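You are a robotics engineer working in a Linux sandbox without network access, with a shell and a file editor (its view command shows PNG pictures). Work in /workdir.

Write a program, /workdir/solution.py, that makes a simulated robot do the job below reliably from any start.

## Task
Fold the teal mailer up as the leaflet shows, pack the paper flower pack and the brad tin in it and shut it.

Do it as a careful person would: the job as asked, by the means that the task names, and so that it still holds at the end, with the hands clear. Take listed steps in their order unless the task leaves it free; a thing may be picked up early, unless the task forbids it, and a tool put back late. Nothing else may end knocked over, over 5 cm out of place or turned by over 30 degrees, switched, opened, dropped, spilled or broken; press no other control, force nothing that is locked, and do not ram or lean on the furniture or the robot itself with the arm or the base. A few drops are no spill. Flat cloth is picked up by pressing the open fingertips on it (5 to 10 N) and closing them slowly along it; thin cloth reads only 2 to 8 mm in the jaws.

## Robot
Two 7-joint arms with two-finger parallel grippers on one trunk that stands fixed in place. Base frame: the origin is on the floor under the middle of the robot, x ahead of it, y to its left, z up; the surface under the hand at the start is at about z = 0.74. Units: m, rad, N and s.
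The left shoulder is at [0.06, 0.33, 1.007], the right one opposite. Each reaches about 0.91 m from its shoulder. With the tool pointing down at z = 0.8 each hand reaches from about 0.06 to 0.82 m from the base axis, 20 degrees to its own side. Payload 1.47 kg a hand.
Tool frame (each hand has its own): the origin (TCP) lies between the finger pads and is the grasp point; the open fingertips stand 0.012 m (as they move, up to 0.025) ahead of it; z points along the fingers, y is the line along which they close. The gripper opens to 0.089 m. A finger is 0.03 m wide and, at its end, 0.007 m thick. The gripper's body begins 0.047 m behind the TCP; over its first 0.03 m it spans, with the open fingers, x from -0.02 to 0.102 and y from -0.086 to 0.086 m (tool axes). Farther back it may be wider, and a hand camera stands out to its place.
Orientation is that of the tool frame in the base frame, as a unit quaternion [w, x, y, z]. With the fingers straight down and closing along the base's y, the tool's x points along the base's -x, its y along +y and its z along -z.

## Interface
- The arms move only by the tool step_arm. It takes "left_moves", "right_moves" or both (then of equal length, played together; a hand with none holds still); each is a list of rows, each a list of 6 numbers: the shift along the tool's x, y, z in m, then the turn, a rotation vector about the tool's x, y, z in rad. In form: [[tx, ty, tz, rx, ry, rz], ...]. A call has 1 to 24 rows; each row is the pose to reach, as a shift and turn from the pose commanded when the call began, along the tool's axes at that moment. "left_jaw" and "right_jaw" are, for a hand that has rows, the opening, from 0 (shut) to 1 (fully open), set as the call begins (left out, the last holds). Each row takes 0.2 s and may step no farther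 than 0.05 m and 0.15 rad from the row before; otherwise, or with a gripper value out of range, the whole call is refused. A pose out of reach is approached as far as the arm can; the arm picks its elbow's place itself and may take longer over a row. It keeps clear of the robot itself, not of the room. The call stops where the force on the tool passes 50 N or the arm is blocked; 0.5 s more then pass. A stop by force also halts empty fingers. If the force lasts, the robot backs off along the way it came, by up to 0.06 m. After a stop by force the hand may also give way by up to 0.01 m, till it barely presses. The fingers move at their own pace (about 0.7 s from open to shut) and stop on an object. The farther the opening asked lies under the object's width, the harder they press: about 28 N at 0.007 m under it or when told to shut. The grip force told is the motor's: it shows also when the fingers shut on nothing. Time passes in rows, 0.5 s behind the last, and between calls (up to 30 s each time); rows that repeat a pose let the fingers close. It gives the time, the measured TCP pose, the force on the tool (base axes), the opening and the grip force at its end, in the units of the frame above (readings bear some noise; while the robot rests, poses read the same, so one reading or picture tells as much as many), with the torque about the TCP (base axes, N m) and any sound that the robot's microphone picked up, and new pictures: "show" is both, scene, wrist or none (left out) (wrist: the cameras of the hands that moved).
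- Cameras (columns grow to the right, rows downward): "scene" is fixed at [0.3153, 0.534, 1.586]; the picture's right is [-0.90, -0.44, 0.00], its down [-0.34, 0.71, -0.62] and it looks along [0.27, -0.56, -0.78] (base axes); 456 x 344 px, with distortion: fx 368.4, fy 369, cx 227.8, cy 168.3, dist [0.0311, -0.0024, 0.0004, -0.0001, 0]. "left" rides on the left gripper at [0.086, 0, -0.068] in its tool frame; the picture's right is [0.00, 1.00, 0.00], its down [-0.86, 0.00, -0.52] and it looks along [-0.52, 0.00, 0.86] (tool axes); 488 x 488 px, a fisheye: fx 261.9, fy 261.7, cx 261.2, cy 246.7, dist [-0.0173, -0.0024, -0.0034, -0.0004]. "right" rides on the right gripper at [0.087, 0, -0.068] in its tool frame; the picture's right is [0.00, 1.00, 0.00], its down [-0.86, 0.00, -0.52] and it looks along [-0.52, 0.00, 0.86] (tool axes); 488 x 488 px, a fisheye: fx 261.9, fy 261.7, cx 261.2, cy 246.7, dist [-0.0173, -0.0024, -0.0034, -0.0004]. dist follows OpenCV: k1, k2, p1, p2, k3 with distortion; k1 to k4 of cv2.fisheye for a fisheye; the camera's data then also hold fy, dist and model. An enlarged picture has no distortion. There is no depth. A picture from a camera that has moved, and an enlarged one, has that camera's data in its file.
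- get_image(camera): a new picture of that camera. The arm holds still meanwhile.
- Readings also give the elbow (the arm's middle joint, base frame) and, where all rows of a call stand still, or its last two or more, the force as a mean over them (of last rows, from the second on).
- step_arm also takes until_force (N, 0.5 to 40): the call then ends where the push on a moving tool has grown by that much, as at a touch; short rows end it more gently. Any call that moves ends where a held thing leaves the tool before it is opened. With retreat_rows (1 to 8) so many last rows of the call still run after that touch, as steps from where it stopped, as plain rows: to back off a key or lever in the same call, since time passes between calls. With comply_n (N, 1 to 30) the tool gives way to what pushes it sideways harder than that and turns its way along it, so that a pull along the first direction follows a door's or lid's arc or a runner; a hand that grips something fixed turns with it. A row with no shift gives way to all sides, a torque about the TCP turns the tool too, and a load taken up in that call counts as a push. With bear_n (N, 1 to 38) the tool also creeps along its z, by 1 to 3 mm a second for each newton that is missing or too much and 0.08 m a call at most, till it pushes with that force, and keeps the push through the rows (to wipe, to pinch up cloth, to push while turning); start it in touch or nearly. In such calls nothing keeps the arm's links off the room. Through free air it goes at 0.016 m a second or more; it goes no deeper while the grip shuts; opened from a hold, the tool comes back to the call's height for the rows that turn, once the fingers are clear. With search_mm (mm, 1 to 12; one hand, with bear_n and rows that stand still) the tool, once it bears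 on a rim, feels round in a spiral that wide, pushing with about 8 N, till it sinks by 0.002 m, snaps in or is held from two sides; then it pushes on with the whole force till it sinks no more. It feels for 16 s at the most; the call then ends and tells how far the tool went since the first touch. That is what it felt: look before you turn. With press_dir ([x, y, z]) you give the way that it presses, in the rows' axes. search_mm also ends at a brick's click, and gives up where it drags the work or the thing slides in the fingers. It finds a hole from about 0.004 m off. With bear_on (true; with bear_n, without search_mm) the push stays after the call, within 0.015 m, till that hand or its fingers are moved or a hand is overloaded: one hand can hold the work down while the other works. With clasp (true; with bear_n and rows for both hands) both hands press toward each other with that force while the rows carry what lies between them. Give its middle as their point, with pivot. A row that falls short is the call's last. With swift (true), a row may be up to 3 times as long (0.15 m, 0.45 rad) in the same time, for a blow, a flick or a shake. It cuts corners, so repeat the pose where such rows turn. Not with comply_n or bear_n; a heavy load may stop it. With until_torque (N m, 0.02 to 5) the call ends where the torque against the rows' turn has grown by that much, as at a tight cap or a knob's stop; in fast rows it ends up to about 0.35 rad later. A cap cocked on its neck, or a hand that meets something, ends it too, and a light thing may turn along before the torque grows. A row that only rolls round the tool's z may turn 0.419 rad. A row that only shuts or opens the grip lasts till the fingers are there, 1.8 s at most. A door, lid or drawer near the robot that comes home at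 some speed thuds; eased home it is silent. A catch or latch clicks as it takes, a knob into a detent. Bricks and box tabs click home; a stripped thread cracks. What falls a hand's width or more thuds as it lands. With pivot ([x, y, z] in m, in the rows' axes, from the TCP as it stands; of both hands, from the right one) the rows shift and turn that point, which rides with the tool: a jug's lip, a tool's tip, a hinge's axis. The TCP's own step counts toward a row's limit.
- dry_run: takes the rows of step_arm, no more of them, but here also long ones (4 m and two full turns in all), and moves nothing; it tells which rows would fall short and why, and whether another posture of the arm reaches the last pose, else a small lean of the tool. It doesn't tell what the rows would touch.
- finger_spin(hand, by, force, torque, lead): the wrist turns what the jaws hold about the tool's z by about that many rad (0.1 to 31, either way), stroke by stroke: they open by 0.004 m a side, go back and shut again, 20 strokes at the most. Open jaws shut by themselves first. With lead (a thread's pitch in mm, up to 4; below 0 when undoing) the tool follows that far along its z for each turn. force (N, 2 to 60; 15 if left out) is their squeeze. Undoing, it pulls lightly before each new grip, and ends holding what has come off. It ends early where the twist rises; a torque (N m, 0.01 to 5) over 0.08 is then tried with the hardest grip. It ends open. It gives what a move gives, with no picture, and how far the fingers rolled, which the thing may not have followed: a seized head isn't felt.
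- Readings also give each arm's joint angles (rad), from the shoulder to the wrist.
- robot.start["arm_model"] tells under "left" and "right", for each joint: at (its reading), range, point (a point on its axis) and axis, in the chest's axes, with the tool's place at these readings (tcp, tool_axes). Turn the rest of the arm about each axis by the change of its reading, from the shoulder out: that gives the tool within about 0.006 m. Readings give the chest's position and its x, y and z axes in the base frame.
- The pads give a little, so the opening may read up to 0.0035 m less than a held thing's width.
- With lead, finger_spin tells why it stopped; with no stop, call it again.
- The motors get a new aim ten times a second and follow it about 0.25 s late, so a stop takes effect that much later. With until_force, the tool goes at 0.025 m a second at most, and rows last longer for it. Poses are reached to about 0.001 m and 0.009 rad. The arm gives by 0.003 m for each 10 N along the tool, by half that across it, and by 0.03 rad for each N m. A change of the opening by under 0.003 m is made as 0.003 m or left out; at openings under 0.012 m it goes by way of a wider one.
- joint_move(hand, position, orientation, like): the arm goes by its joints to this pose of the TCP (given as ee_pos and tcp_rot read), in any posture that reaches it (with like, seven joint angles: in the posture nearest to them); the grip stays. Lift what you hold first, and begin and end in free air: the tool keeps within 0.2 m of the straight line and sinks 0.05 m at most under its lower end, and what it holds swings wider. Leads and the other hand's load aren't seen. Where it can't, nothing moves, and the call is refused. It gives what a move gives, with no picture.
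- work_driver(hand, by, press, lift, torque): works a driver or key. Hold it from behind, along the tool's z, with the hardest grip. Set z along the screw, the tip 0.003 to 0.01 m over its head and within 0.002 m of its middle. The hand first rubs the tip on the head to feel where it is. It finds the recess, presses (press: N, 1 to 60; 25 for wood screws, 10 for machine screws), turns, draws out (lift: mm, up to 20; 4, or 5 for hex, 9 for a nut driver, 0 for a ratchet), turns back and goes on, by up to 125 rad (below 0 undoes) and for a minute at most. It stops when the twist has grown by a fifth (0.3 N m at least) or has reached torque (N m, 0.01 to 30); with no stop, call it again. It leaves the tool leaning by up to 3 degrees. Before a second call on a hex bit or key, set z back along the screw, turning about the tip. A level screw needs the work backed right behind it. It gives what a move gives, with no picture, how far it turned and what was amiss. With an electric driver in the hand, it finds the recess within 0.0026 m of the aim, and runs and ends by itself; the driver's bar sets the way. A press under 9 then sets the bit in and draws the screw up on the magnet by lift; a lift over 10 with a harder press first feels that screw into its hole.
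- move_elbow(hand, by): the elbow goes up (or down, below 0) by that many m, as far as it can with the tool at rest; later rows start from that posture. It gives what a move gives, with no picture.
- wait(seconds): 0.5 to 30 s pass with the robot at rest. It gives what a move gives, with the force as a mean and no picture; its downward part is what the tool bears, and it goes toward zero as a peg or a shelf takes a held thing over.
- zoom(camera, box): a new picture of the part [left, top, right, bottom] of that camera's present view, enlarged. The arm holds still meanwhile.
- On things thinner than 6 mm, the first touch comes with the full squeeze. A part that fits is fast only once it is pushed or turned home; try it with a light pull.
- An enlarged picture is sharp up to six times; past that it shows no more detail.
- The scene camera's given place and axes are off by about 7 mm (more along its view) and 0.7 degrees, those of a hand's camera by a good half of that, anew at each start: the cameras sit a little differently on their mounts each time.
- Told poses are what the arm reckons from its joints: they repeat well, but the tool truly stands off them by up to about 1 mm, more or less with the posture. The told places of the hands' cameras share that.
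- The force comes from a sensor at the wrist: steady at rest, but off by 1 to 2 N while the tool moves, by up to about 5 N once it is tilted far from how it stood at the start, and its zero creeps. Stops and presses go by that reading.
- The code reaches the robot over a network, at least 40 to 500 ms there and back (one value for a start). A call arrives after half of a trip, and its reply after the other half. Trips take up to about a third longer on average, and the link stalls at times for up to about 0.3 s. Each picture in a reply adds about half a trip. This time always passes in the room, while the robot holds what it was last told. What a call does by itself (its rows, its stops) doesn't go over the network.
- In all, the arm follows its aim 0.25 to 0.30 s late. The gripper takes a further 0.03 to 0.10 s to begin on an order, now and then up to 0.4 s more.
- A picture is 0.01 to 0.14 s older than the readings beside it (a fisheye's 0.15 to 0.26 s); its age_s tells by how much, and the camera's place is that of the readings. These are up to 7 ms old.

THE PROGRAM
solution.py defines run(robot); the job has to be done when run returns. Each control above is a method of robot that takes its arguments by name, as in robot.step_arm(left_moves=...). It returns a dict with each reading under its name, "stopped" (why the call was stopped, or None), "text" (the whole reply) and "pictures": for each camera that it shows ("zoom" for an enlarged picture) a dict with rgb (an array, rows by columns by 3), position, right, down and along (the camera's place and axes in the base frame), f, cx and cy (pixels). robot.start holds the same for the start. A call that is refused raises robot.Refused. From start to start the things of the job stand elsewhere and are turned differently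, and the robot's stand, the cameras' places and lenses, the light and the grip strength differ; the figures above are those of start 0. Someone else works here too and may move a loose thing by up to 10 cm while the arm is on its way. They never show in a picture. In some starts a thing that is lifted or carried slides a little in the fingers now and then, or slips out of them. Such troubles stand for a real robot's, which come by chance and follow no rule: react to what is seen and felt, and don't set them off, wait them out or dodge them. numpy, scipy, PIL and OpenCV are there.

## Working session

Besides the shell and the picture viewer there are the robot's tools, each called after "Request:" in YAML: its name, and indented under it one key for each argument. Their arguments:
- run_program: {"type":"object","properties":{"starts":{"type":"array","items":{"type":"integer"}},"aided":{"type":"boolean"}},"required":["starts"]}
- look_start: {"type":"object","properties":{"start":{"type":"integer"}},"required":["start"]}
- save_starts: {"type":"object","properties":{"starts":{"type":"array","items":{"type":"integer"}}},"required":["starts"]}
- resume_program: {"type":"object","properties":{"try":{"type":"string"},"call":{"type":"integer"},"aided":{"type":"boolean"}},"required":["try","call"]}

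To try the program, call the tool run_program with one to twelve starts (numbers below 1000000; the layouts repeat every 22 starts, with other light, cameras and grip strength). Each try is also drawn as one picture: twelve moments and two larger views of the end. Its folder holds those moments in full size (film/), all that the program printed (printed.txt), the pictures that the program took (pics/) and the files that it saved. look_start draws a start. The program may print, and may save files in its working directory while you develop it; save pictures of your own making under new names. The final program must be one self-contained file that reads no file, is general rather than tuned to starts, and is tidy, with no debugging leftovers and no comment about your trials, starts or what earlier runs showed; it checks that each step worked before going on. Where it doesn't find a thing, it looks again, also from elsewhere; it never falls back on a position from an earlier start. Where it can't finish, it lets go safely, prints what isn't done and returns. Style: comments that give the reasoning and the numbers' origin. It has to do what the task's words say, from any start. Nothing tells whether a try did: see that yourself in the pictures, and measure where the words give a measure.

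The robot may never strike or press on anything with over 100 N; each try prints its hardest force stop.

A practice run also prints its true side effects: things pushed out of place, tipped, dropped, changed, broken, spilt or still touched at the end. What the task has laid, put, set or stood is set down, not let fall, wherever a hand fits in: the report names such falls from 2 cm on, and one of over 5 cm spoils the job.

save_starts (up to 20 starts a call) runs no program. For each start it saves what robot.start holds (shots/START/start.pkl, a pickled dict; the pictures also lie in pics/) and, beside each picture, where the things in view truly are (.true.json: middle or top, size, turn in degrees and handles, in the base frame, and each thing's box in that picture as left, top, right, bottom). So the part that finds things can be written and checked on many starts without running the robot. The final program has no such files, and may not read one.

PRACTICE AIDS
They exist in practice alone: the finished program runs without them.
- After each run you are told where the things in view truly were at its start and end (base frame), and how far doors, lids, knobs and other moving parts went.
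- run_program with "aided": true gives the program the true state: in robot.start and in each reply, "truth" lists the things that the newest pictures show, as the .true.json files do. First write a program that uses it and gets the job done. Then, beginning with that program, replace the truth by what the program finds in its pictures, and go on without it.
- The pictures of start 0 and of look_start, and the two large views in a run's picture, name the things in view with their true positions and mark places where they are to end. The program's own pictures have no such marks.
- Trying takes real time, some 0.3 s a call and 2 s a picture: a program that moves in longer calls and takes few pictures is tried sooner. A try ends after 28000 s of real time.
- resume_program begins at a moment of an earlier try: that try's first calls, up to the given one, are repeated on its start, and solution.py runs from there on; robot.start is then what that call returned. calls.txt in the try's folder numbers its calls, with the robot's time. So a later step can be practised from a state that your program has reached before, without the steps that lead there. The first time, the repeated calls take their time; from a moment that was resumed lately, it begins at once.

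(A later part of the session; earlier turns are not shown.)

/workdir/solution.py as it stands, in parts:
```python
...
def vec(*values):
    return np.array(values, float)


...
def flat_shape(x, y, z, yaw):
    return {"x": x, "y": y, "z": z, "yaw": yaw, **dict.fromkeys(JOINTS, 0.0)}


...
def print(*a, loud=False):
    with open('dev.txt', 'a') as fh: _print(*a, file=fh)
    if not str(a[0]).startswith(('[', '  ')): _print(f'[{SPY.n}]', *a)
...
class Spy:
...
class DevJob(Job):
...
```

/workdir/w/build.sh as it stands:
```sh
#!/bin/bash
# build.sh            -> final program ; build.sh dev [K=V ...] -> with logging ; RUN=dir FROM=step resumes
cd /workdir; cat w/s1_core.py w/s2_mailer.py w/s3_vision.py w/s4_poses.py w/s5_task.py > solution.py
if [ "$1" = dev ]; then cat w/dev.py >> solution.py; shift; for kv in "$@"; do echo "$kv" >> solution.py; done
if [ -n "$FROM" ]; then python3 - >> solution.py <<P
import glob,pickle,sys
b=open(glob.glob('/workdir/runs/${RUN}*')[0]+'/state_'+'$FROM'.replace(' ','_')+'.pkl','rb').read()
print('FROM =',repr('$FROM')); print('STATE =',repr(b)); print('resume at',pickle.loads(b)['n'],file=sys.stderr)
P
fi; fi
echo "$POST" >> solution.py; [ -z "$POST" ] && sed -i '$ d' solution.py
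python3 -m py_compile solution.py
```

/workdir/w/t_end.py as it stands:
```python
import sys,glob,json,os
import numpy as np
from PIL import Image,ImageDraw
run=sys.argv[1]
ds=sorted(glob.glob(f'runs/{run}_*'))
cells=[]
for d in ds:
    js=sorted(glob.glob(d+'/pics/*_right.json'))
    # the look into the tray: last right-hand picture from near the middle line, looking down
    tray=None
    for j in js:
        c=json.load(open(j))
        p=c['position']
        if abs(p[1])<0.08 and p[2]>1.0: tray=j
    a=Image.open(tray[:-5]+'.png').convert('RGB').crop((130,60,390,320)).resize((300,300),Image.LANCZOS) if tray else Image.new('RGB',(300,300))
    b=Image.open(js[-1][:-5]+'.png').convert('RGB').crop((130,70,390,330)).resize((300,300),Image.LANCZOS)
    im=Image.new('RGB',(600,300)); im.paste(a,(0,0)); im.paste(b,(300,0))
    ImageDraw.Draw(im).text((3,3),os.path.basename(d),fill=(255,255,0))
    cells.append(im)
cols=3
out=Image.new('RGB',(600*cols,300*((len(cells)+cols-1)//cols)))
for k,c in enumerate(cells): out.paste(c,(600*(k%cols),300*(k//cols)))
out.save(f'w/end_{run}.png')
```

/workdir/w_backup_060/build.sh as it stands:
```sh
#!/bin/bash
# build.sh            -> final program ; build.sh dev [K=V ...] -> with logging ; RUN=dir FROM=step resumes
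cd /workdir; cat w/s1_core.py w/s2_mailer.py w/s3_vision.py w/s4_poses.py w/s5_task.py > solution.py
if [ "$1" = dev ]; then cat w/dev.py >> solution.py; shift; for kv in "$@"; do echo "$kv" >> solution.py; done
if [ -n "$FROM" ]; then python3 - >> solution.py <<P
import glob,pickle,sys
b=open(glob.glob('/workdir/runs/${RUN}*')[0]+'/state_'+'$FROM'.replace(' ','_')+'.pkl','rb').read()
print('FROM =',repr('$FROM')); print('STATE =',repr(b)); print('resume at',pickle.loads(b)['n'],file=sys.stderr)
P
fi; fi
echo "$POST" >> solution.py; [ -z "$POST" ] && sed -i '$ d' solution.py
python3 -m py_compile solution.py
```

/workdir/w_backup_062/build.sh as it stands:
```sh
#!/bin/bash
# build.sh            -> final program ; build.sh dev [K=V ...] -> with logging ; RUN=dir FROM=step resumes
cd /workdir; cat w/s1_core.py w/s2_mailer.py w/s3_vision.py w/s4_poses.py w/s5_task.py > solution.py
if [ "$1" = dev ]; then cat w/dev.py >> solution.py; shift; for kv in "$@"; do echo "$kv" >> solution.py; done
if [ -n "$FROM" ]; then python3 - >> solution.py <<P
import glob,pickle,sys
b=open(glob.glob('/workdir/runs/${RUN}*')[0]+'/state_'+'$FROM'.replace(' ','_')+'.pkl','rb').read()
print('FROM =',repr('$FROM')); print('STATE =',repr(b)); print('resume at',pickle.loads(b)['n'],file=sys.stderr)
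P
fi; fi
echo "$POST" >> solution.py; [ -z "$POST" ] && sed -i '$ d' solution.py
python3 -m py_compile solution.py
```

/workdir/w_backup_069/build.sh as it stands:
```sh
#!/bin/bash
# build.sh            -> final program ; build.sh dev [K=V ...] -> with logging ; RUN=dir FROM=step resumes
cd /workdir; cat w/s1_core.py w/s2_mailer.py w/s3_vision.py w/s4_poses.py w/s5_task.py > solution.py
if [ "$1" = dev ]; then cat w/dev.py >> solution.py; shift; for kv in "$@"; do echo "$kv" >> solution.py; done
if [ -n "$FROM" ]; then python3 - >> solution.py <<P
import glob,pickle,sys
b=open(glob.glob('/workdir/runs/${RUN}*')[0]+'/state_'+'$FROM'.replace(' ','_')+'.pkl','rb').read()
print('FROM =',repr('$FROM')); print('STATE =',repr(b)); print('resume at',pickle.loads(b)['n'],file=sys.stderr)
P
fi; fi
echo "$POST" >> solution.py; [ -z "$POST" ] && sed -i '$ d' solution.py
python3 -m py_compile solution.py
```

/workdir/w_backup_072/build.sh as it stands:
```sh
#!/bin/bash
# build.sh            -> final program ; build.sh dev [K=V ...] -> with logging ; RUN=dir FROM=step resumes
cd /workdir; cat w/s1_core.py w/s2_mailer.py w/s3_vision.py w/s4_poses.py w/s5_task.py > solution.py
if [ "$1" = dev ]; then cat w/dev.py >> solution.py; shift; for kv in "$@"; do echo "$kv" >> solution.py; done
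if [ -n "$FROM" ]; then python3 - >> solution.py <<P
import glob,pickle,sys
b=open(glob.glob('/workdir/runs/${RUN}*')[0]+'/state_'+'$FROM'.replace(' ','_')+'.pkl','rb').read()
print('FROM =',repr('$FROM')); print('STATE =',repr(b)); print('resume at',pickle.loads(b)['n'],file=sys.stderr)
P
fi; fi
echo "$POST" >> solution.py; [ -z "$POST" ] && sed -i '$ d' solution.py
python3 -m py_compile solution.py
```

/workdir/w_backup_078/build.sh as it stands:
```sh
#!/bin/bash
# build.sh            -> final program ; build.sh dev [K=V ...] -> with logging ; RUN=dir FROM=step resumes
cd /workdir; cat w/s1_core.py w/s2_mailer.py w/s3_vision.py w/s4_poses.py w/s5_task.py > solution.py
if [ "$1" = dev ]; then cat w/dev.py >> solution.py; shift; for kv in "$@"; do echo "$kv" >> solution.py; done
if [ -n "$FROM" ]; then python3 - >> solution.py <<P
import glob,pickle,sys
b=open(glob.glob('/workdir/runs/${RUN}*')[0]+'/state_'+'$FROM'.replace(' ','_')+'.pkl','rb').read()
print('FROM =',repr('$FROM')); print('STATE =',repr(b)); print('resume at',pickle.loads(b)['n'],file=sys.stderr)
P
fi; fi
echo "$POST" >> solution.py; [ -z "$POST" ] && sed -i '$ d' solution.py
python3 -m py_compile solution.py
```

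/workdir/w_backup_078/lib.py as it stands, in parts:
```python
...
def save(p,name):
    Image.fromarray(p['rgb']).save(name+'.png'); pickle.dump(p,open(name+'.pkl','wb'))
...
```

Request:
run_program:
  starts: [3013,3035,3009,3014,3020,3001]
  aided: true

```text
start 3013: the program ran to its end; ended at 220 s after 128 calls; force stops 0; side effects: none; picture: runs/085_start3013/film.png
truly, at the start (base frame, m): teal mailer middle [0.531, -0.203, 0.741], turned -129.0 degrees; paper flower pack middle [0.49, 0.183, 0.749], turned 43.0 degrees; teal mailer inside top [0.534, -0.206, 0.743], turned -129.0 degrees; brad tin middle [0.563, -0.444, 0.749], turned 137.0 degrees; teal mailer right inner wall middle [0.414, -0.348, 0.741], turned to 0.0 degrees (shut 90.0, open 0.0); teal mailer left front ear middle [0.534, -0.067, 0.741], turned to -0.0 degrees (shut 90.0, open 0.0); teal mailer right wall top middle [0.435, -0.322, 0.741], turned to 0.0 degrees (shut 90.0, open 0.0); teal mailer right back ear middle [0.527, -0.34, 0.741], turned to 0.0 degrees (shut 90.0, open 0.0); teal mailer right outer wall middle [0.456, -0.296, 0.741], turned to -0.0 degrees (shut 90.0, open 0.0); teal mailer right lid wing middle [0.598, -0.385, 0.741], turned to 0.0 degrees (shut 90.0, open 0.0); teal mailer front wall middle [0.465, -0.151, 0.741], turned to 0.0 degrees (shut 90.0, open 0.0); teal mailer left outer wall middle [0.605, -0.111, 0.741], turned to -0.0 degrees (shut 90.0, open 0.0); teal mailer left wall top middle [0.627, -0.084, 0.741], turned to 0.0 degrees (shut 90.0, open 0.0); teal mailer left inner wall middle [0.648, -0.059, 0.741], turned to 0.0 degrees (shut 90.0, open 0.0); teal mailer right front ear middle [0.398, -0.236, 0.741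], turned to -0.0 degrees (shut 90.0, open 0.0); teal mailer back wall middle [0.596, -0.256, 0.741], turned to -0.0 degrees (shut 90.0, open 0.0)
truly, at the end (base frame, m): teal mailer middle [0.455, 0.006, 0.741], turned -90.0 degrees; paper flower pack middle [0.611, 0.311, 0.749], turned 60.0 degrees; teal mailer inside top [0.459, 0.006, 0.743], turned -90.0 degrees; brad tin middle [0.601, -0.479, 0.749], turned 137.0 degrees; teal mailer left inner wall middle [0.454, 0.192, 0.742], turned to -0.0 degrees (shut 90.0, open 0.0); teal mailer right inner wall middle [0.456, -0.18, 0.742], turned to -0.0 degrees (shut 90.0, open 0.0); teal mailer left wall top middle [0.454, 0.159, 0.742], turned to -0.0 degrees (shut 90.0, open 0.0); teal mailer right wall top middle [0.456, -0.147, 0.742], turned to 0.0 degrees (shut 90.0, open 0.0); teal mailer left back ear middle [0.537, 0.115, 0.742], turned to 0.0 degrees (shut 90.0, open 0.0); teal mailer left outer wall middle [0.454, 0.125, 0.742], turned to 0.0 degrees (shut 90.0, open 0.0); teal mailer right outer wall middle [0.456, -0.113, 0.742], turned to 0.0 degrees (shut 90.0, open 0.0); teal mailer right back ear middle [0.538, -0.102, 0.742], turned to 0.1 degrees (shut 90.0, open 0.0); teal mailer left front ear middle [0.387, 0.114, 0.767], turned to 0.1 degrees (shut 90.0, open 0.0); teal mailer right front ear middle [0.388, -0.103, 0.767], turned to 0.0 degrees (shut 90.0, open 0.0); teal mailer left lid wing middle [0.621, 0.106, 0.742], turned to 0.0 degrees (shut 90.0, open 0.0); teal mailer right lid wing middle [0.622, -0.093, 0.742], turned to 0.0 degrees (shut 90.0, open 0.0)
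truly, parts that move: teal mailer right inner wall turns from 90 (shut) to 0 (open) degrees: 0 at the start, 0 to 0 on the way, -0 at the end; teal mailer left front ear turns from 90 (shut) to 0 (open) degrees: -0 at the start, -0 to 0.3 on the way, 0.1 at the end; teal mailer right wall top turns from 90 (shut) to 0 (open) degrees: 0 at the start, 0 to 0 on the way, 0 at the end; teal mailer right back ear turns from 90 (shut) to 0 (open) degrees: 0 at the start, 0 to 0.1 on the way, 0.1 at the end; teal mailer right outer wall turns from 90 (shut) to 0 (open) degrees: -0 at the start, -0 to -0 on the way, 0 at the end; teal mailer right lid wing turns from 90 (shut) to 0 (open) degrees: 0 at the start, 0 to 0 on the way, 0 at the end; teal mailer front wall turns from 90 (shut) to 0 (open) degrees: 0 at the start, 0 to 91.1 on the way, 60.5 at the end; teal mailer left outer wall turns from 90 (shut) to 0 (open) degrees: -0 at the start, -0 to -0 on the way, 0 at the end
[128] ALL DONE 128

start 3035: the program ran to its end; ended at 225 s after 128 calls; force stops 0; side effects: none; picture: runs/085_start3035/film.png
truly, at the start (base frame, m): teal mailer middle [0.531, -0.203, 0.741], turned -129.0 degrees; paper flower pack middle [0.49, 0.183, 0.749], turned 43.0 degrees; teal mailer inside top [0.534, -0.206, 0.743], turned -129.0 degrees; brad tin middle [0.563, -0.444, 0.749], turned 137.0 degrees; teal mailer right inner wall middle [0.414, -0.348, 0.741], turned to 0.0 degrees (shut 90.0, open 0.0); teal mailer right wall top middle [0.435, -0.322, 0.741], turned to 0.0 degrees (shut 90.0, open 0.0); teal mailer right outer wall middle [0.456, -0.296, 0.741], turned to -0.0 degrees (shut 90.0, open 0.0); teal mailer right front ear middle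 [0.398, -0.236, 0.741], turned to -0.0 degrees (shut 90.0, open 0.0); teal mailer right back ear middle [0.527, -0.34, 0.741], turned to 0.0 degrees (shut 90.0, open 0.0); teal mailer left front ear middle [0.534, -0.067, 0.741], turned to -0.0 degrees (shut 90.0, open 0.0); teal mailer front wall middle [0.465, -0.151, 0.741], turned to 0.0 degrees (shut 90.0, open 0.0); teal mailer right lid wing middle [0.598, -0.385, 0.741], turned to 0.0 degrees (shut 90.0, open 0.0); teal mailer back wall middle [0.596, -0.256, 0.741], turned to -0.0 degrees (shut 90.0, open 0.0); teal mailer left outer wall middle [0.605, -0.111, 0.741], turned to -0.0 degrees (shut 90.0, open 0.0); teal mailer left wall top middle [0.627, -0.084, 0.741], turned to 0.0 degrees (shut 90.0, open 0.0); teal mailer left inner wall middle [0.648, -0.059, 0.741], turned to 0.0 degrees (shut 90.0, open 0.0)
truly, at the end (base frame, m): teal mailer middle [0.455, 0.005, 0.742], turned -90.0 degrees; paper flower pack middle [0.611, 0.311, 0.749], turned 60.0 degrees; teal mailer inside top [0.459, 0.005, 0.743], turned -90.0 degrees; brad tin middle [0.599, -0.469, 0.749], turned 137.0 degrees; teal mailer left inner wall middle [0.454, 0.191, 0.742], turned to -0.0 degrees (shut 90.0, open 0.0); teal mailer right inner wall middle [0.455, -0.181, 0.742], turned to -0.0 degrees (shut 90.0, open 0.0); teal mailer left wall top middle [0.454, 0.158, 0.742], turned to -0.0 degrees (shut 90.0, open 0.0); teal mailer right wall top middle [0.455, -0.148, 0.742], turned to 0.0 degrees (shut 90.0, open 0.0); teal mailer left back ear middle [0.537, 0.114, 0.742], turned to 0.0 degrees (shut 90.0, open 0.0); teal mailer left outer wall middle [0.454, 0.124, 0.742], turned to 0.1 degrees (shut 90.0, open 0.0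); teal mailer right outer wall middle [0.455, -0.114, 0.742], turned to 0.0 degrees (shut 90.0, open 0.0); teal mailer right back ear middle [0.538, -0.103, 0.742], turned to 0.1 degrees (shut 90.0, open 0.0); teal mailer left front ear middle [0.386, 0.113, 0.767], turned to 0.0 degrees (shut 90.0, open 0.0); teal mailer right front ear middle [0.387, -0.104, 0.767], turned to 0.0 degrees (shut 90.0, open 0.0); teal mailer left lid wing middle [0.621, 0.105, 0.742], turned to 0.0 degrees (shut 90.0, open 0.0); teal mailer right lid wing middle [0.622, -0.094, 0.742], turned to 0.0 degrees (shut 90.0, open 0.0)
truly, parts that move: teal mailer right inner wall turns from 90 (shut) to 0 (open) degrees: 0 at the start, 0 to 0 on the way, -0 at the end; teal mailer right wall top turns from 90 (shut) to 0 (open) degrees: 0 at the start, 0 to 0 on the way, 0 at the end; teal mailer right outer wall turns from 90 (shut) to 0 (open) degrees: -0 at the start, -0 to -0 on the way, 0 at the end; teal mailer right front ear turns from 90 (shut) to 0 (open) degrees: -0 at the start, -0 to -0 on the way, 0 at the end; teal mailer right back ear turns from 90 (shut) to 0 (open) degrees: 0 at the start, 0 to 0.1 on the way, 0.1 at the end; teal mailer left front ear turns from 90 (shut) to 0 (open) degrees: -0 at the start, -0 to 0.1 on the way, 0 at the end; teal mailer front wall turns from 90 (shut) to 0 (open) degrees: 0 at the start, -0.1 to 91.4 on the way, 60.5 at the end; teal mailer right lid wing turns from 90 (shut) to 0 (open) degrees: 0 at the start, 0 to 0 on the way, 0 at the end
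[128] ALL DONE 128

start 3009: the program ran to its end; ended at 217 s after 128 calls; force stops 0; side effects: none; picture: runs/085_start3009/film.png
truly, at the start (base frame, m): teal mailer middle [0.564, -0.209, 0.741], turned -72.0 degrees; paper flower pack middle [0.541, 0.163, 0.749], turned 57.0 degrees; teal mailer inside top [0.568, -0.208, 0.743], turned -72.0 degrees; brad tin middle [0.546, -0.395, 0.749], turned -18.0 degrees; teal mailer left inner wall middle [0.508, -0.032, 0.741], turned to 0.0 degrees (shut 90.0, open 0.0); teal mailer left wall top middle [0.518, -0.064, 0.741], turned to 0.0 degrees (shut 90.0, open 0.0); teal mailer left outer wall middle [0.528, -0.096, 0.741], turned to -0.0 degrees (shut 90.0, open 0.0); teal mailer left front ear middle [0.453, -0.131, 0.741], turned to -0.0 degrees (shut 90.0, open 0.0); teal mailer left back ear middle [0.61, -0.081, 0.741], turned to 0.0 degrees (shut 90.0, open 0.0); teal mailer right front ear middle [0.519, -0.338, 0.741], turned to -0.0 degrees (shut 90.0, open 0.0); teal mailer left lid wing middle [0.693, -0.064, 0.741], turned to 0.0 degrees (shut 90.0, open 0.0); teal mailer front wall middle [0.485, -0.235, 0.741], turned to 0.0 degrees (shut 90.0, open 0.0); teal mailer right outer wall middle [0.601, -0.322, 0.741], turned to -0.0 degrees (shut 90.0, open 0.0); teal mailer right wall top middle [0.611, -0.355, 0.741], turned to 0.0 degrees (shut 90.0, open 0.0); teal mailer back wall middle [0.645, -0.183, 0.741], turned to -0.0 degrees (shut 90.0, open 0.0); teal mailer right inner wall middle [0.621, -0.386, 0.741], turned to 0.0 degrees (shut 90.0, open 0.0)
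truly, at the end (base frame, m): teal mailer middle [0.455, 0.007, 0.742], turned -90.0 degrees; paper flower pack middle [0.612, 0.312, 0.749], turned 60.0 degrees; teal mailer inside top [0.459, 0.007, 0.743], turned -90.0 degrees; brad tin middle [0.599, -0.479, 0.749], turned -18.0 degrees; teal mailer left inner wall middle [0.454, 0.193, 0.742], turned to -0.0 degrees (shut 90.0, open 0.0); teal mailer right inner wall middle [0.455, -0.179, 0.742], turned to -0.0 degrees (shut 90.0, open 0.0); teal mailer left wall top middle [0.454, 0.16, 0.742], turned to -0.0 degrees (shut 90.0, open 0.0); teal mailer right wall top middle [0.455, -0.146, 0.742], turned to 0.0 degrees (shut 90.0, open 0.0); teal mailer left back ear middle [0.537, 0.115, 0.742], turned to 0.1 degrees (shut 90.0, open 0.0); teal mailer left outer wall middle [0.454, 0.126, 0.742], turned to 0.0 degrees (shut 90.0, open 0.0); teal mailer right outer wall middle [0.455, -0.112, 0.742], turned to 0.0 degrees (shut 90.0, open 0.0); teal mailer right back ear middle [0.537, -0.101, 0.742], turned to 0.1 degrees (shut 90.0, open 0.0); teal mailer left front ear middle [0.387, 0.115, 0.767], turned to 0.1 degrees (shut 90.0, open 0.0); teal mailer right front ear middle [0.387, -0.102, 0.767], turned to 0.0 degrees (shut 90.0, open 0.0); teal mailer left lid wing middle [0.621, 0.107, 0.742], turned to 0.0 degrees (shut 90.0, open 0.0); teal mailer right lid wing middle [0.622, -0.092, 0.742], turned to 0.0 degrees (shut 90.0, open 0.0)
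truly, parts that move: teal mailer left inner wall turns from 90 (shut) to 0 (open) degrees: 0 at the start, 0 to 0 on the way, -0 at the end; teal mailer left wall top turns from 90 (shut) to 0 (open) degrees: 0 at the start, 0 to 0 on the way, -0 at the end; teal mailer left outer wall turns from 90 (shut) to 0 (open) degrees: -0 at the start, -0 to -0 on the way, 0 at the end; teal mailer left front ear turns from 90 (shut) to 0 (open) degrees: -0 at the start, -0 to 0.1 on the way, 0.1 at the end; teal mailer left back ear turns from 90 (shut) to 0 (open) degrees: 0 at the start, 0 to 0.1 on the way, 0.1 at the end; teal mailer right front ear turns from 90 (shut) to 0 (open) degrees: -0 at the start, -0 to -0 on the way, 0 at the end; teal mailer left lid wing turns from 90 (shut) to 0 (open) degrees: 0 at the start, 0 to 0 on the way, 0 at the end; teal mailer front wall turns from 90 (shut) to 0 (open) degrees: 0 at the start, 0 to 90.8 on the way, 60.8 at the end
[128] ALL DONE 128

start 3014: the program ran to its end; ended at 228 s after 127 calls; force stops 0; side effects: none; picture: runs/085_start3014/film.png
truly, at the start (base frame, m): teal mailer middle [0.506, -0.006, 0.741], turned -128.0 degrees; paper flower pack middle [0.597, 0.325, 0.749], turned 5.0 degrees; teal mailer inside top [0.509, -0.009, 0.743], turned -128.0 degrees; brad tin middle [0.549, -0.319, 0.749], turned -174.0 degrees; teal mailer left front ear middle [0.507, 0.13, 0.741], turned to -0.0 degrees (shut 90.0, open 0.0); teal mailer front wall middle [0.44, 0.045, 0.741], turned to 0.0 degrees (shut 90.0, open 0.0); teal mailer left outer wall middle [0.579, 0.088, 0.741], turned to -0.0 degrees (shut 90.0, open 0.0); teal mailer right inner wall middle [0.391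, -0.153, 0.741], turned to 0.0 degrees (shut 90.0, open 0.0); teal mailer left wall top middle [0.6, 0.114, 0.741], turned to 0.0 degrees (shut 90.0, open 0.0); teal mailer right wall top middle [0.412, -0.127, 0.741], turned to 0.0 degrees (shut 90.0, open 0.0); teal mailer left inner wall middle [0.62, 0.141, 0.741], turned to 0.0 degrees (shut 90.0, open 0.0); teal mailer right outer wall middle [0.433, -0.1, 0.741], turned to -0.0 degrees (shut 90.0, open 0.0); teal mailer right back ear middle [0.504, -0.143, 0.741], turned to 0.0 degrees (shut 90.0, open 0.0); teal mailer right front ear middle [0.374, -0.041, 0.741], turned to -0.0 degrees (shut 90.0, open 0.0); teal mailer right lid wing middle [0.576, -0.187, 0.741], turned to 0.0 degrees (shut 90.0, open 0.0); teal mailer left back ear middle [0.637, 0.029, 0.741], turned to 0.0 degrees (shut 90.0, open 0.0)
truly, at the end (base frame, m): teal mailer middle [0.455, 0.004, 0.742], turned -90.0 degrees; paper flower pack middle [0.611, 0.322, 0.749], turned -120.0 degrees; teal mailer inside top [0.459, 0.004, 0.743], turned -90.0 degrees; brad tin middle [0.6, -0.32, 0.749], turned -175.0 degrees; teal mailer left inner wall middle [0.455, 0.191, 0.742], turned to -0.0 degrees (shut 90.0, open 0.0); teal mailer right inner wall middle [0.455, -0.182, 0.742], turned to -0.0 degrees (shut 90.0, open 0.0); teal mailer left wall top middle [0.455, 0.157, 0.742], turned to -0.0 degrees (shut 90.0, open 0.0); teal mailer right wall top middle [0.455, -0.148, 0.742], turned to 0.0 degrees (shut 90.0, open 0.0); teal mailer left back ear middle [0.537, 0.113, 0.742], turned to 0.0 degrees (shut 90.0, open 0.0); teal mailer left outer wall middle [0.455, 0.123, 0.742], turned to 0.1 degrees (shut 90.0, open 0.0); teal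 mailer right outer wall middle [0.455, -0.115, 0.742], turned to 0.0 degrees (shut 90.0, open 0.0); teal mailer right back ear middle [0.537, -0.104, 0.742], turned to 0.1 degrees (shut 90.0, open 0.0); teal mailer left front ear middle [0.387, 0.113, 0.767], turned to 0.2 degrees (shut 90.0, open 0.0); teal mailer right front ear middle [0.387, -0.104, 0.767], turned to 0.0 degrees (shut 90.0, open 0.0); teal mailer left lid wing middle [0.622, 0.104, 0.742], turned to 0.0 degrees (shut 90.0, open 0.0); teal mailer right lid wing middle [0.622, -0.095, 0.742], turned to 0.0 degrees (shut 90.0, open 0.0)
truly, parts that move: teal mailer left front ear turns from 90 (shut) to 0 (open) degrees: -0 at the start, -0 to 0.3 on the way, 0.2 at the end; teal mailer front wall turns from 90 (shut) to 0 (open) degrees: 0 at the start, 0 to 90.6 on the way, 60.7 at the end; teal mailer left outer wall turns from 90 (shut) to 0 (open) degrees: -0 at the start, -0 to 0.1 on the way, 0.1 at the end; teal mailer right inner wall turns from 90 (shut) to 0 (open) degrees: 0 at the start, 0 to 0 on the way, -0 at the end; teal mailer left wall top turns from 90 (shut) to 0 (open) degrees: 0 at the start, 0 to 0 on the way, -0 at the end; teal mailer right wall top turns from 90 (shut) to 0 (open) degrees: 0 at the start, 0 to 0 on the way, 0 at the end; teal mailer left inner wall turns from 90 (shut) to 0 (open) degrees: 0 at the start, 0 to 0 on the way, -0 at the end; teal mailer right outer wall turns from 90 (shut) to 0 (open) degrees: -0 at the start, -0 to -0 on the way, 0 at the end
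[127] ALL DONE 127

start 3020: the program ran to its end; ended at 187 s after 110 calls; force stops 0; side effects: none; picture: runs/085_start3020/film.png
truly, at the start (base frame, m): teal mailer middle [0.585, 0.125, 0.741], turned -60.0 degrees; paper flower pack middle [0.625, 0.369, 0.749], turned 77.0 degrees; teal mailer inside top [0.588, 0.127, 0.743], turned -60.0 degrees; brad tin middle [0.651, -0.275, 0.749], turned -106.0 degrees; teal mailer right front ear middle [0.568, -0.01, 0.741], turned to -0.0 degrees (shut 90.0, open 0.0); teal mailer right wall top middle [0.662, -0.007, 0.741], turned to 0.0 degrees (shut 90.0, open 0.0); teal mailer left front ear middle [0.459, 0.177, 0.741], turned to -0.0 degrees (shut 90.0, open 0.0); teal mailer front wall middle [0.512, 0.083, 0.741], turned to 0.0 degrees (shut 90.0, open 0.0); teal mailer right inner wall middle [0.678, -0.036, 0.741], turned to 0.0 degrees (shut 90.0, open 0.0); teal mailer right outer wall middle [0.645, 0.022, 0.741], turned to -0.0 degrees (shut 90.0, open 0.0); teal mailer left wall top middle [0.508, 0.257, 0.741], turned to 0.0 degrees (shut 90.0, open 0.0); teal mailer left inner wall middle [0.491, 0.286, 0.741], turned to 0.0 degrees (shut 90.0, open 0.0); teal mailer left outer wall middle [0.525, 0.228, 0.741], turned to -0.0 degrees (shut 90.0, open 0.0); teal mailer left back ear middle [0.602, 0.26, 0.741], turned to 0.0 degrees (shut 90.0, open 0.0); teal mailer right back ear middle [0.711, 0.073, 0.741], turned to 0.0 degrees (shut 90.0, open 0.0); teal mailer back wall middle [0.658, 0.167, 0.741], turned to -0.0 degrees (shut 90.0, open 0.0)
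truly, at the end (base frame, m): teal mailer middle [0.453, 0.004, 0.742], turned -90.0 degrees; paper flower pack middle [0.625, 0.369, 0.749], turned 77.0 degrees; teal mailer inside top [0.457, 0.004, 0.743], turned -90.0 degrees; brad tin middle [0.65, -0.309, 0.749], turned -106.0 degrees; teal mailer left inner wall middle [0.453, 0.19, 0.742], turned to -0.0 degrees (shut 90.0, open 0.0); teal mailer right inner wall middle [0.452, -0.182, 0.742], turned to -0.0 degrees (shut 90.0, open 0.0); teal mailer left wall top middle [0.453, 0.157, 0.742], turned to 0.0 degrees (shut 90.0, open 0.0); teal mailer right wall top middle [0.452, -0.149, 0.742], turned to -0.0 degrees (shut 90.0, open 0.0); teal mailer left back ear middle [0.535, 0.112, 0.742], turned to 0.3 degrees (shut 90.0, open 0.0); teal mailer left outer wall middle [0.453, 0.123, 0.742], turned to 0.1 degrees (shut 90.0, open 0.0); teal mailer right back ear middle [0.535, -0.105, 0.742], turned to 0.0 degrees (shut 90.0, open 0.0); teal mailer right outer wall middle [0.452, -0.115, 0.742], turned to 0.1 degrees (shut 90.0, open 0.0); teal mailer left front ear middle [0.385, 0.112, 0.767], turned to 0.0 degrees (shut 90.0, open 0.0); teal mailer right front ear middle [0.384, -0.105, 0.767], turned to 0.0 degrees (shut 90.0, open 0.0); teal mailer left lid wing middle [0.619, 0.103, 0.742], turned to 0.0 degrees (shut 90.0, open 0.0); teal mailer right lid wing middle [0.619, -0.096, 0.742], turned to 0.0 degrees (shut 90.0, open 0.0)
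truly, parts that move: teal mailer right front ear turns from 90 (shut) to 0 (open) degrees: -0 at the start, -0 to 0.2 on the way, 0 at the end; teal mailer right wall top turns from 90 (shut) to 0 (open) degrees: 0 at the start, 0 to 0 on the way, -0 at the end; teal mailer left front ear turns from 90 (shut) to 0 (open) degrees: -0 at the start, -0 to -0 on the way, 0 at the end; teal mailer front wall turns from 90 (shut) to 0 (open) degrees: 0 at the start, -0.1 to 93.1 on the way, 60.7 at the end; teal mailer right inner wall turns from 90 (shut) to 0 (open) degrees: 0 at the start, 0 to 0 on the way, -0 at the end; teal mailer right outer wall turns from 90 (shut) to 0 (open) degrees: -0 at the start, -0 to 0.1 on the way, 0.1 at the end; teal mailer left wall top turns from 90 (shut) to 0 (open) degrees: 0 at the start, 0 to 0 on the way, 0 at the end; teal mailer left inner wall turns from 90 (shut) to 0 (open) degrees: 0 at the start, 0 to 0 on the way, -0 at the end
[110] ALL DONE 110

start 3001: the program ran to its end; ended at 214 s after 128 calls; force stops 0; side effects: none; picture: runs/085_start3001/film.png
truly, at the start (base frame, m): teal mailer middle [0.598, 0.08, 0.741], turned -57.0 degrees; paper flower pack middle [0.664, 0.335, 0.749], turned -38.0 degrees; teal mailer inside top [0.601, 0.083, 0.743], turned -57.0 degrees; brad tin middle [0.627, -0.219, 0.749], turned -178.0 degrees; teal mailer left inner wall middle [0.497, 0.237, 0.741], turned to 0.0 degrees (shut 90.0, open 0.0); teal mailer left wall top middle [0.515, 0.209, 0.741], turned to 0.0 degrees (shut 90.0, open 0.0); teal mailer left outer wall middle [0.533, 0.18, 0.741], turned to -0.0 degrees (shut 90.0, open 0.0); teal mailer left back ear middle [0.608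, 0.216, 0.741], turned to 0.0 degrees (shut 90.0, open 0.0); teal mailer left front ear middle [0.469, 0.127, 0.741], turned to -0.0 degrees (shut 90.0, open 0.0); teal mailer left lid wing middle [0.684, 0.254, 0.741], turned to 0.0 degrees (shut 90.0, open 0.0); teal mailer back wall middle [0.668, 0.126, 0.741], turned to -0.0 degrees (shut 90.0, open 0.0); teal mailer front wall middle [0.527, 0.035, 0.741], turned to 0.0 degrees (shut 90.0, open 0.0); teal mailer lid middle [0.738, 0.171, 0.741], turned to -0.0 degrees (shut 90.0, open 0.0); teal mailer tuck flap middle [0.804, 0.214, 0.741], turned to -0.0 degrees (shut 90.0, open 0.0); teal mailer right back ear middle [0.726, 0.034, 0.741], turned to 0.0 degrees (shut 90.0, open 0.0); teal mailer right outer wall middle [0.662, -0.02, 0.741], turned to -0.0 degrees (shut 90.0, open 0.0)
truly, at the end (base frame, m): teal mailer middle [0.454, 0.005, 0.742], turned -90.0 degrees; paper flower pack middle [0.652, 0.343, 0.749], turned -120.0 degrees; teal mailer inside top [0.458, 0.005, 0.743], turned -90.0 degrees; brad tin middle [0.629, -0.309, 0.749], turned -178.0 degrees; teal mailer left inner wall middle [0.453, 0.191, 0.742], turned to -0.0 degrees (shut 90.0, open 0.0); teal mailer right inner wall middle [0.454, -0.182, 0.742], turned to -0.0 degrees (shut 90.0, open 0.0); teal mailer left wall top middle [0.453, 0.157, 0.742], turned to 0.0 degrees (shut 90.0, open 0.0); teal mailer right wall top middle [0.454, -0.148, 0.742], turned to -0.0 degrees (shut 90.0, open 0.0); teal mailer left back ear middle [0.536, 0.113, 0.742], turned to 0.2 degrees (shut 90.0, open 0.0); teal mailer left outer wall middle [0.453, 0.124, 0.742], turned to 0.1 degrees (shut 90.0, open 0.0); teal mailer right back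 ear middle [0.536, -0.104, 0.742], turned to 0.0 degrees (shut 90.0, open 0.0); teal mailer right outer wall middle [0.454, -0.114, 0.742], turned to 0.0 degrees (shut 90.0, open 0.0); teal mailer left front ear middle [0.385, 0.113, 0.767], turned to 0.0 degrees (shut 90.0, open 0.0); teal mailer right front ear middle [0.386, -0.104, 0.767], turned to 0.5 degrees (shut 90.0, open 0.0); teal mailer left lid wing middle [0.62, 0.104, 0.742], turned to 0.0 degrees (shut 90.0, open 0.0); teal mailer right lid wing middle [0.62, -0.095, 0.742], turned to 0.0 degrees (shut 90.0, open 0.0)
truly, parts that move: teal mailer left inner wall turns from 90 (shut) to 0 (open) degrees: 0 at the start, 0 to 0 on the way, -0 at the end; teal mailer left wall top turns from 90 (shut) to 0 (open) degrees: 0 at the start, 0 to 0 on the way, 0 at the end; teal mailer left outer wall turns from 90 (shut) to 0 (open) degrees: -0 at the start, -0 to 0.1 on the way, 0.1 at the end; teal mailer left back ear turns from 90 (shut) to 0 (open) degrees: 0 at the start, 0 to 0.2 on the way, 0.2 at the end; teal mailer left front ear turns from 90 (shut) to 0 (open) degrees: -0 at the start, -0 to -0 on the way, 0 at the end; teal mailer left lid wing turns from 90 (shut) to 0 (open) degrees: 0 at the start, 0 to 0 on the way, 0 at the end; teal mailer back wall turns from 90 (shut) to 0 (open) degrees: -0 at the start, -1.1 to -0 on the way, -0.6 at the end; teal mailer front wall turns from 90 (shut) to 0 (open) degrees: 0 at the start, -0.1 to 93.8 on the way, 60.6 at the end
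[128] ALL DONE 128
```

```bash
cd /workdir; for d in runs/085_*; do echo $d $(grep -E "look|edge" $d/dev.txt | sed -E 's/ +edge ([0-9.]+).*/edge \1/' | cut -c1-70 | sed -n '1p;3p' | tr '\n' ' '); grep -E "bring_to_edg>go" $d/log.txt | sed -n '10,12p' | cut -c1-150; done
cat > w/p_lost.py <<'E'

def run(robot):
    global SPY
    SPY = Spy(robot); job = SPY.job = DevJob(SPY)
    job.shape = flat_shape(398.5, 0, 740, 0); job.edge = 332
    job.mounts = {'left': vec(4.93, -4.87, -10.88, .31, -.32, -.44), 'right': vec(-1.68, .53, -4.09, -.05, -.11, -.31)}
    job.things[0].place, job.things[1].place = vec(610, 310, 60), vec(600, -478, 0)
    job.survey = job.look
    try: job.run(); print('ALL DONE', SPY.n)
    except (Failure, Miss) as trouble: print('FAILED', trouble)
E
w/build.sh dev "UNTIL='front wall up'"; cat w/p_lost.py >> solution.py
```

```text
runs/085_start3001 edge 433.0 [89] look x=502(-1.5) y=-1(+0.1) yaw=1(+0.1)
78 s bring_to_edg>go L[72. 144.2 -0.4] F[-0.1 2.8 3.6] g0.0 e1.3 R[-71.7 -143.7 -0.3] F[1.9 -0.4 2.8] g0.0 e1.2 || M(518,11,6,t0)
79 s bring_to_edg>go L[71.9 143.3 -0.8] F[0.1 2.1 3.2] g0.0 e0.9 R[-71.3 -143.1 -0.8] F[2.2 -0.8 3.3] g0.0 e0.9 || M(505,0,2,t0)
80 s bring_to_edg>go L[71.6 143.1 -0.8] F[1.4 2.3 2.9] g0.0 e1.1 R[-71.4 -143.1 -0.8] F[0.4 -3.2 4.9] g0.0 e1.0 || M(505,0,2,t0)
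runs/085_start3009 edge 384.0 [89] look x=453(+0.1) y=1(-0.7) yaw=-2(+0.2)
78 s bring_to_edg>go L[-71.8 143.5 -0.7] F[0.4 -1.7 3.9] g0.0 e1.0 R[71.5 -143.2 -0.3] F[0.8 -1.6 3.2] g0.0 e1.2 || M(468,-27,1,t0)
79 s bring_to_edg>go L[-71.4 143.7 -0.8] F[0.2 -1.6 3.4] g0.0 e1.1 R[71.8 -142.9 -0.2] F[1.6 -1.5 2.9] g0.0 e1.3 || M(456,0,-2,t0)
80 s bring_to_edg>go L[-71.4 143.8 -0.8] F[-1.7 0.6 5.] g0.0 e1.6 R[71.3 -142.4 -0.2] F[2.5 -2.7 2.7] g0.0 e1.1 || M(455,0,-2,t0)
runs/085_start3013 edge 332.0 [89] look x=402(-1.2) y=2(-1.0) yaw=-2(+0.3)
78 s bring_to_edg>go L[-70.2 142.8 -0.4] F[2.5 -1.3 5.4] g0.0 e2.1 R[71.5 -144.1 -1.] F[0.5 -2.8 3.7] g0.0 e1.0 || M(421,-26,-7,t0)
79 s bring_to_edg>go L[-70.5 142.8 -0.6] F[2.5 -1.5 5.4] g0.0 e1.7 R[71.6 -144.2 -0.8] F[0.3 -2.7 3.6] g0.0 e1.2 || M(404,0,-2,t0)
80 s bring_to_edg>go L[-70.4 142.9 -0.6] F[0.6 -0.2 7.2] g0.0 e1.0 R[71.6 -143.7 -0.8] F[0.5 -3.4 3.9] g0.0 e1.6 || M(404,0,-2,t0)
runs/085_start3014 edge 383.0 [88] look x=455(-1.4) y=1(-0.2) yaw=-3(+0.4)
77 s bring_to_edg>go L[-71.4 144.6 -0.5] F[1.8 1.9 3.8] g0.0 e1.5 R[71.8 -144.6 -1.1] F[-1.2 -2.4 3.3] g0.0 e1.4 || M(465,-2,-7,t0)
78 s bring_to_edg>go L[-71.8 144.3 -0.6] F[2. 1.3 3.2] g0.0 e1.2 R[71.8 -144.1 -1.2] F[-0.9 -3.3 3.1] g0.0 e1.0 || M(458,0,-2,t0)
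79 s bring_to_edg>go L[-71.9 144.3 -0.5] F[-1.3 1.3 1.9] g0.0 e2.1 R[71.8 -143.5 -1.1] F[0.7 -3.8 2.6] g0.0 e1.6 || M(457,0,-2,t0)
runs/085_start3020 edge 433.0 [71] look x=502(-0.4) y=-1(+0.5) yaw=2(+0.3)
60 s bring_to_edg>go L[71.7 143.6 -0.9] F[-0.3 2.9 2.9] g0.0 e1.2 R[-71.9 -143.7 -0.4] F[0.9 -0.2 3.5] g0.0 e0.9 || M(517,16,6,t0)
61 s bring_to_edg>go L[71.6 144. -1.] F[0.8 2.5 3.5] g0.0 e1.3 R[-71.8 -143.5 -0.5] F[1.7 0.5 3.2] g0.0 e0.7 || M(506,0,2,t0)
62 s bring_to_edg>go L[71.4 143.3 -1.] F[2.2 2.2 2.9] g0.0 e1.4 R[-72.1 -143.6 -0.5] F[-0.7 -0.5 4.6] g0.0 e1.7 || M(505,0,2,t0)
runs/085_start3035 edge 332.0 [89] look x=402(-1.3) y=1(-1.1) yaw=-2(+0.7)
78 s bring_to_edg>go L[-71.4 143.4 -1.] F[2.5 -1.1 4.9] g0.0 e1.6 R[72. -143.7 0.] F[1. -2.3 3.2] g0.0 e1.2 || M(421,-27,-7,t0)
79 s bring_to_edg>go L[-71.3 143.1 -1.1] F[1.9 -0.8 4.9] g0.0 e1.6 R[71.8 -143.8 0.] F[0.6 -3. 3.7] g0.0 e1.2 || M(405,-1,-2,t0)
80 s bring_to_edg>go L[-71.2 143.1 -1.1] F[0.4 0.2 6.7] g0.0 e1.6 R[71.7 -143.3 0.] F[2.1 -3.1 3.] g0.0 e1.5 || M(404,-1,-2,t0)
```

Request:
resume_program:
  try: "080_start3013"
  call: 76
  aided: false

```text
start 3013: the program ran to its end; ended at 278 s after 84 calls; force stops 0; side effects: none; picture: runs/086_start3013/film.png
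truly, at the start (base frame, m): teal mailer middle [0.531, -0.203, 0.741], turned -129.0 degrees; paper flower pack middle [0.49, 0.183, 0.749], turned 43.0 degrees; teal mailer inside top [0.534, -0.206, 0.743], turned -129.0 degrees; brad tin middle [0.563, -0.444, 0.749], turned 137.0 degrees; teal mailer right inner wall middle [0.414, -0.348, 0.741], turned to 0.0 degrees (shut 90.0, open 0.0); teal mailer left front ear middle [0.534, -0.067, 0.741], turned to -0.0 degrees (shut 90.0, open 0.0); teal mailer right wall top middle [0.435, -0.322, 0.741], turned to 0.0 degrees (shut 90.0, open 0.0); teal mailer right back ear middle [0.527, -0.34, 0.741], turned to 0.0 degrees (shut 90.0, open 0.0); teal mailer right outer wall middle [0.456, -0.296, 0.741], turned to -0.0 degrees (shut 90.0, open 0.0); teal mailer right lid wing middle [0.598, -0.385, 0.741], turned to 0.0 degrees (shut 90.0, open 0.0); teal mailer front wall middle [0.465, -0.151, 0.741], turned to 0.0 degrees (shut 90.0, open 0.0); teal mailer left outer wall middle [0.605, -0.111, 0.741], turned to -0.0 degrees (shut 90.0, open 0.0); teal mailer left wall top middle [0.627, -0.084, 0.741], turned to 0.0 degrees (shut 90.0, open 0.0); teal mailer left inner wall middle [0.648, -0.059, 0.741], turned to 0.0 degrees (shut 90.0, open 0.0); teal mailer right front ear middle [0.398, -0.236, 0.741], turned to -0.0 degrees (shut 90.0, open 0.0); teal mailer back wall middle [0.596, -0.256, 0.741], turned to -0.0 degrees (shut 90.0, open 0.0)
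truly, at the end (base frame, m): teal mailer middle [0.454, 0.006, 0.742], turned -90.0 degrees; paper flower pack middle [0.61, 0.31, 0.749], turned 60.0 degrees; teal mailer inside top [0.458, 0.006, 0.743], turned -90.0 degrees; brad tin middle [0.6, -0.478, 0.749], turned 137.0 degrees; teal mailer left inner wall middle [0.453, 0.192, 0.742], turned to -0.0 degrees (shut 90.0, open 0.0); teal mailer right inner wall middle [0.455, -0.18, 0.742], turned to -0.0 degrees (shut 90.0, open 0.0); teal mailer left wall top middle [0.453, 0.159, 0.742], turned to -0.0 degrees (shut 90.0, open 0.0); teal mailer right wall top middle [0.455, -0.147, 0.742], turned to 0.0 degrees (shut 90.0, open 0.0); teal mailer left back ear middle [0.536, 0.115, 0.742], turned to 0.0 degrees (shut 90.0, open 0.0); teal mailer left outer wall middle [0.454, 0.125, 0.742], turned to 0.0 degrees (shut 90.0, open 0.0); teal mailer right outer wall middle [0.455, -0.113, 0.742], turned to 0.0 degrees (shut 90.0, open 0.0); teal mailer right back ear middle [0.537, -0.102, 0.742], turned to 0.3 degrees (shut 90.0, open 0.0); teal mailer left front ear middle [0.386, 0.114, 0.767], turned to 0.5 degrees (shut 90.0, open 0.0); teal mailer right front ear middle [0.387, -0.103, 0.767], turned to 0.0 degrees (shut 90.0, open 0.0); teal mailer left lid wing middle [0.62, 0.106, 0.742], turned to 0.0 degrees (shut 90.0, open 0.0); teal mailer right lid wing middle [0.621, -0.093, 0.742], turned to 0.0 degrees (shut 90.0, open 0.0)
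truly, parts that move: teal mailer right inner wall turns from 90 (shut) to 0 (open) degrees: 0 at the start, 0 to 0 on the way, -0 at the end; teal mailer left front ear turns from 90 (shut) to 0 (open) degrees: -0 at the start, -0.1 to 0.6 on the way, 0.5 at the end; teal mailer right wall top turns from 90 (shut) to 0 (open) degrees: 0 at the start, 0 to 0 on the way, 0 at the end; teal mailer right back ear turns from 90 (shut) to 0 (open) degrees: 0 at the start, 0 to 0.3 on the way, 0.3 at the end; teal mailer right outer wall turns from 90 (shut) to 0 (open) degrees: -0 at the start, -0 to -0 on the way, 0 at the end; teal mailer right lid wing turns from 90 (shut) to 0 (open) degrees: 0 at the start, 0 to 0 on the way, 0 at the end; teal mailer front wall turns from 90 (shut) to 0 (open) degrees: 0 at the start, -0.2 to 91.2 on the way, 60.6 at the end; teal mailer left outer wall turns from 90 (shut) to 0 (open) degrees: -0 at the start, -0 to -0 on the way, 0 at the end
[84] ALL DONE 84
```

```bash
cd /workdir; python3 w/t_end.py 080; python3 -c "
from PIL import Image
im=Image.open('w/end_080.png'); im.resize((im.width*2//3,im.height*2//3),Image.LANCZOS).save('w/end_080s.png')"; awk 'length>100 {print FILENAME": "FNR}' w/s[1-5]*.py; w/build.sh; cp solution.py w/plain_087.py; diff w/plain_079.py solution.py
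```

```text
1120a1121,1124
>             # While most of the mailer is flat, its outline finds it anywhere on the table.
>             blank = find_blank(views, TABLE_Z) if self.shape["back wall"] < 30 else None
>             if blank is not None:
>                 guesses.append({**self.shape, **{name: blank[name] for name in PLACE}})
1370a1375,1377
>         def tip_height(hand):
>             return apply(self.arms.tcp(hand), TIP * Z)[2] - TABLE_Z
> 
1375c1382
<         heights = {}
---
>         table = {}
1378,1379c1385,1386
<             heights[hand] = apply(self.arms.tcp(hand), TIP * Z)[2] - TABLE_Z - 0.3
<             if heights[hand] > CARD / 2:
---
>             table[hand] = tip_height(hand)
>             if table[hand] > 0.6 * CARD:
1381a1389,1391
>         # Card slips under a tip that hovers or squeezes it.  So the tips are sent 1 deeper, where
>         # they bear 3 N, and the cage has play till it has come to rest.
>         heights = {hand: table[hand] - 1 for hand in HANDS}
1383,1388c1393,1400
<         # Squeezed, the card would slip under a tip: the cage has play till it has come to rest.
<         go(2, heights, step=3)
<         self.arms.move({hand: [frame_of(shape) @ pose for shape in way]
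<                         for hand, pose in corners(end, 2, heights).items()}, step=5)
<         self.shape = way[-1]
<         go(1, heights, step=1)
---
>         for shape in way:
>             self.shape = shape
>             go(2, heights, step=5)
>             if any(tip_height(hand) > table[hand] + CARD / 3 for hand in HANDS):
>                 print("a fingertip has ridden up on the blank")
>                 break
>         else:
>             go(1, heights, step=1)
```

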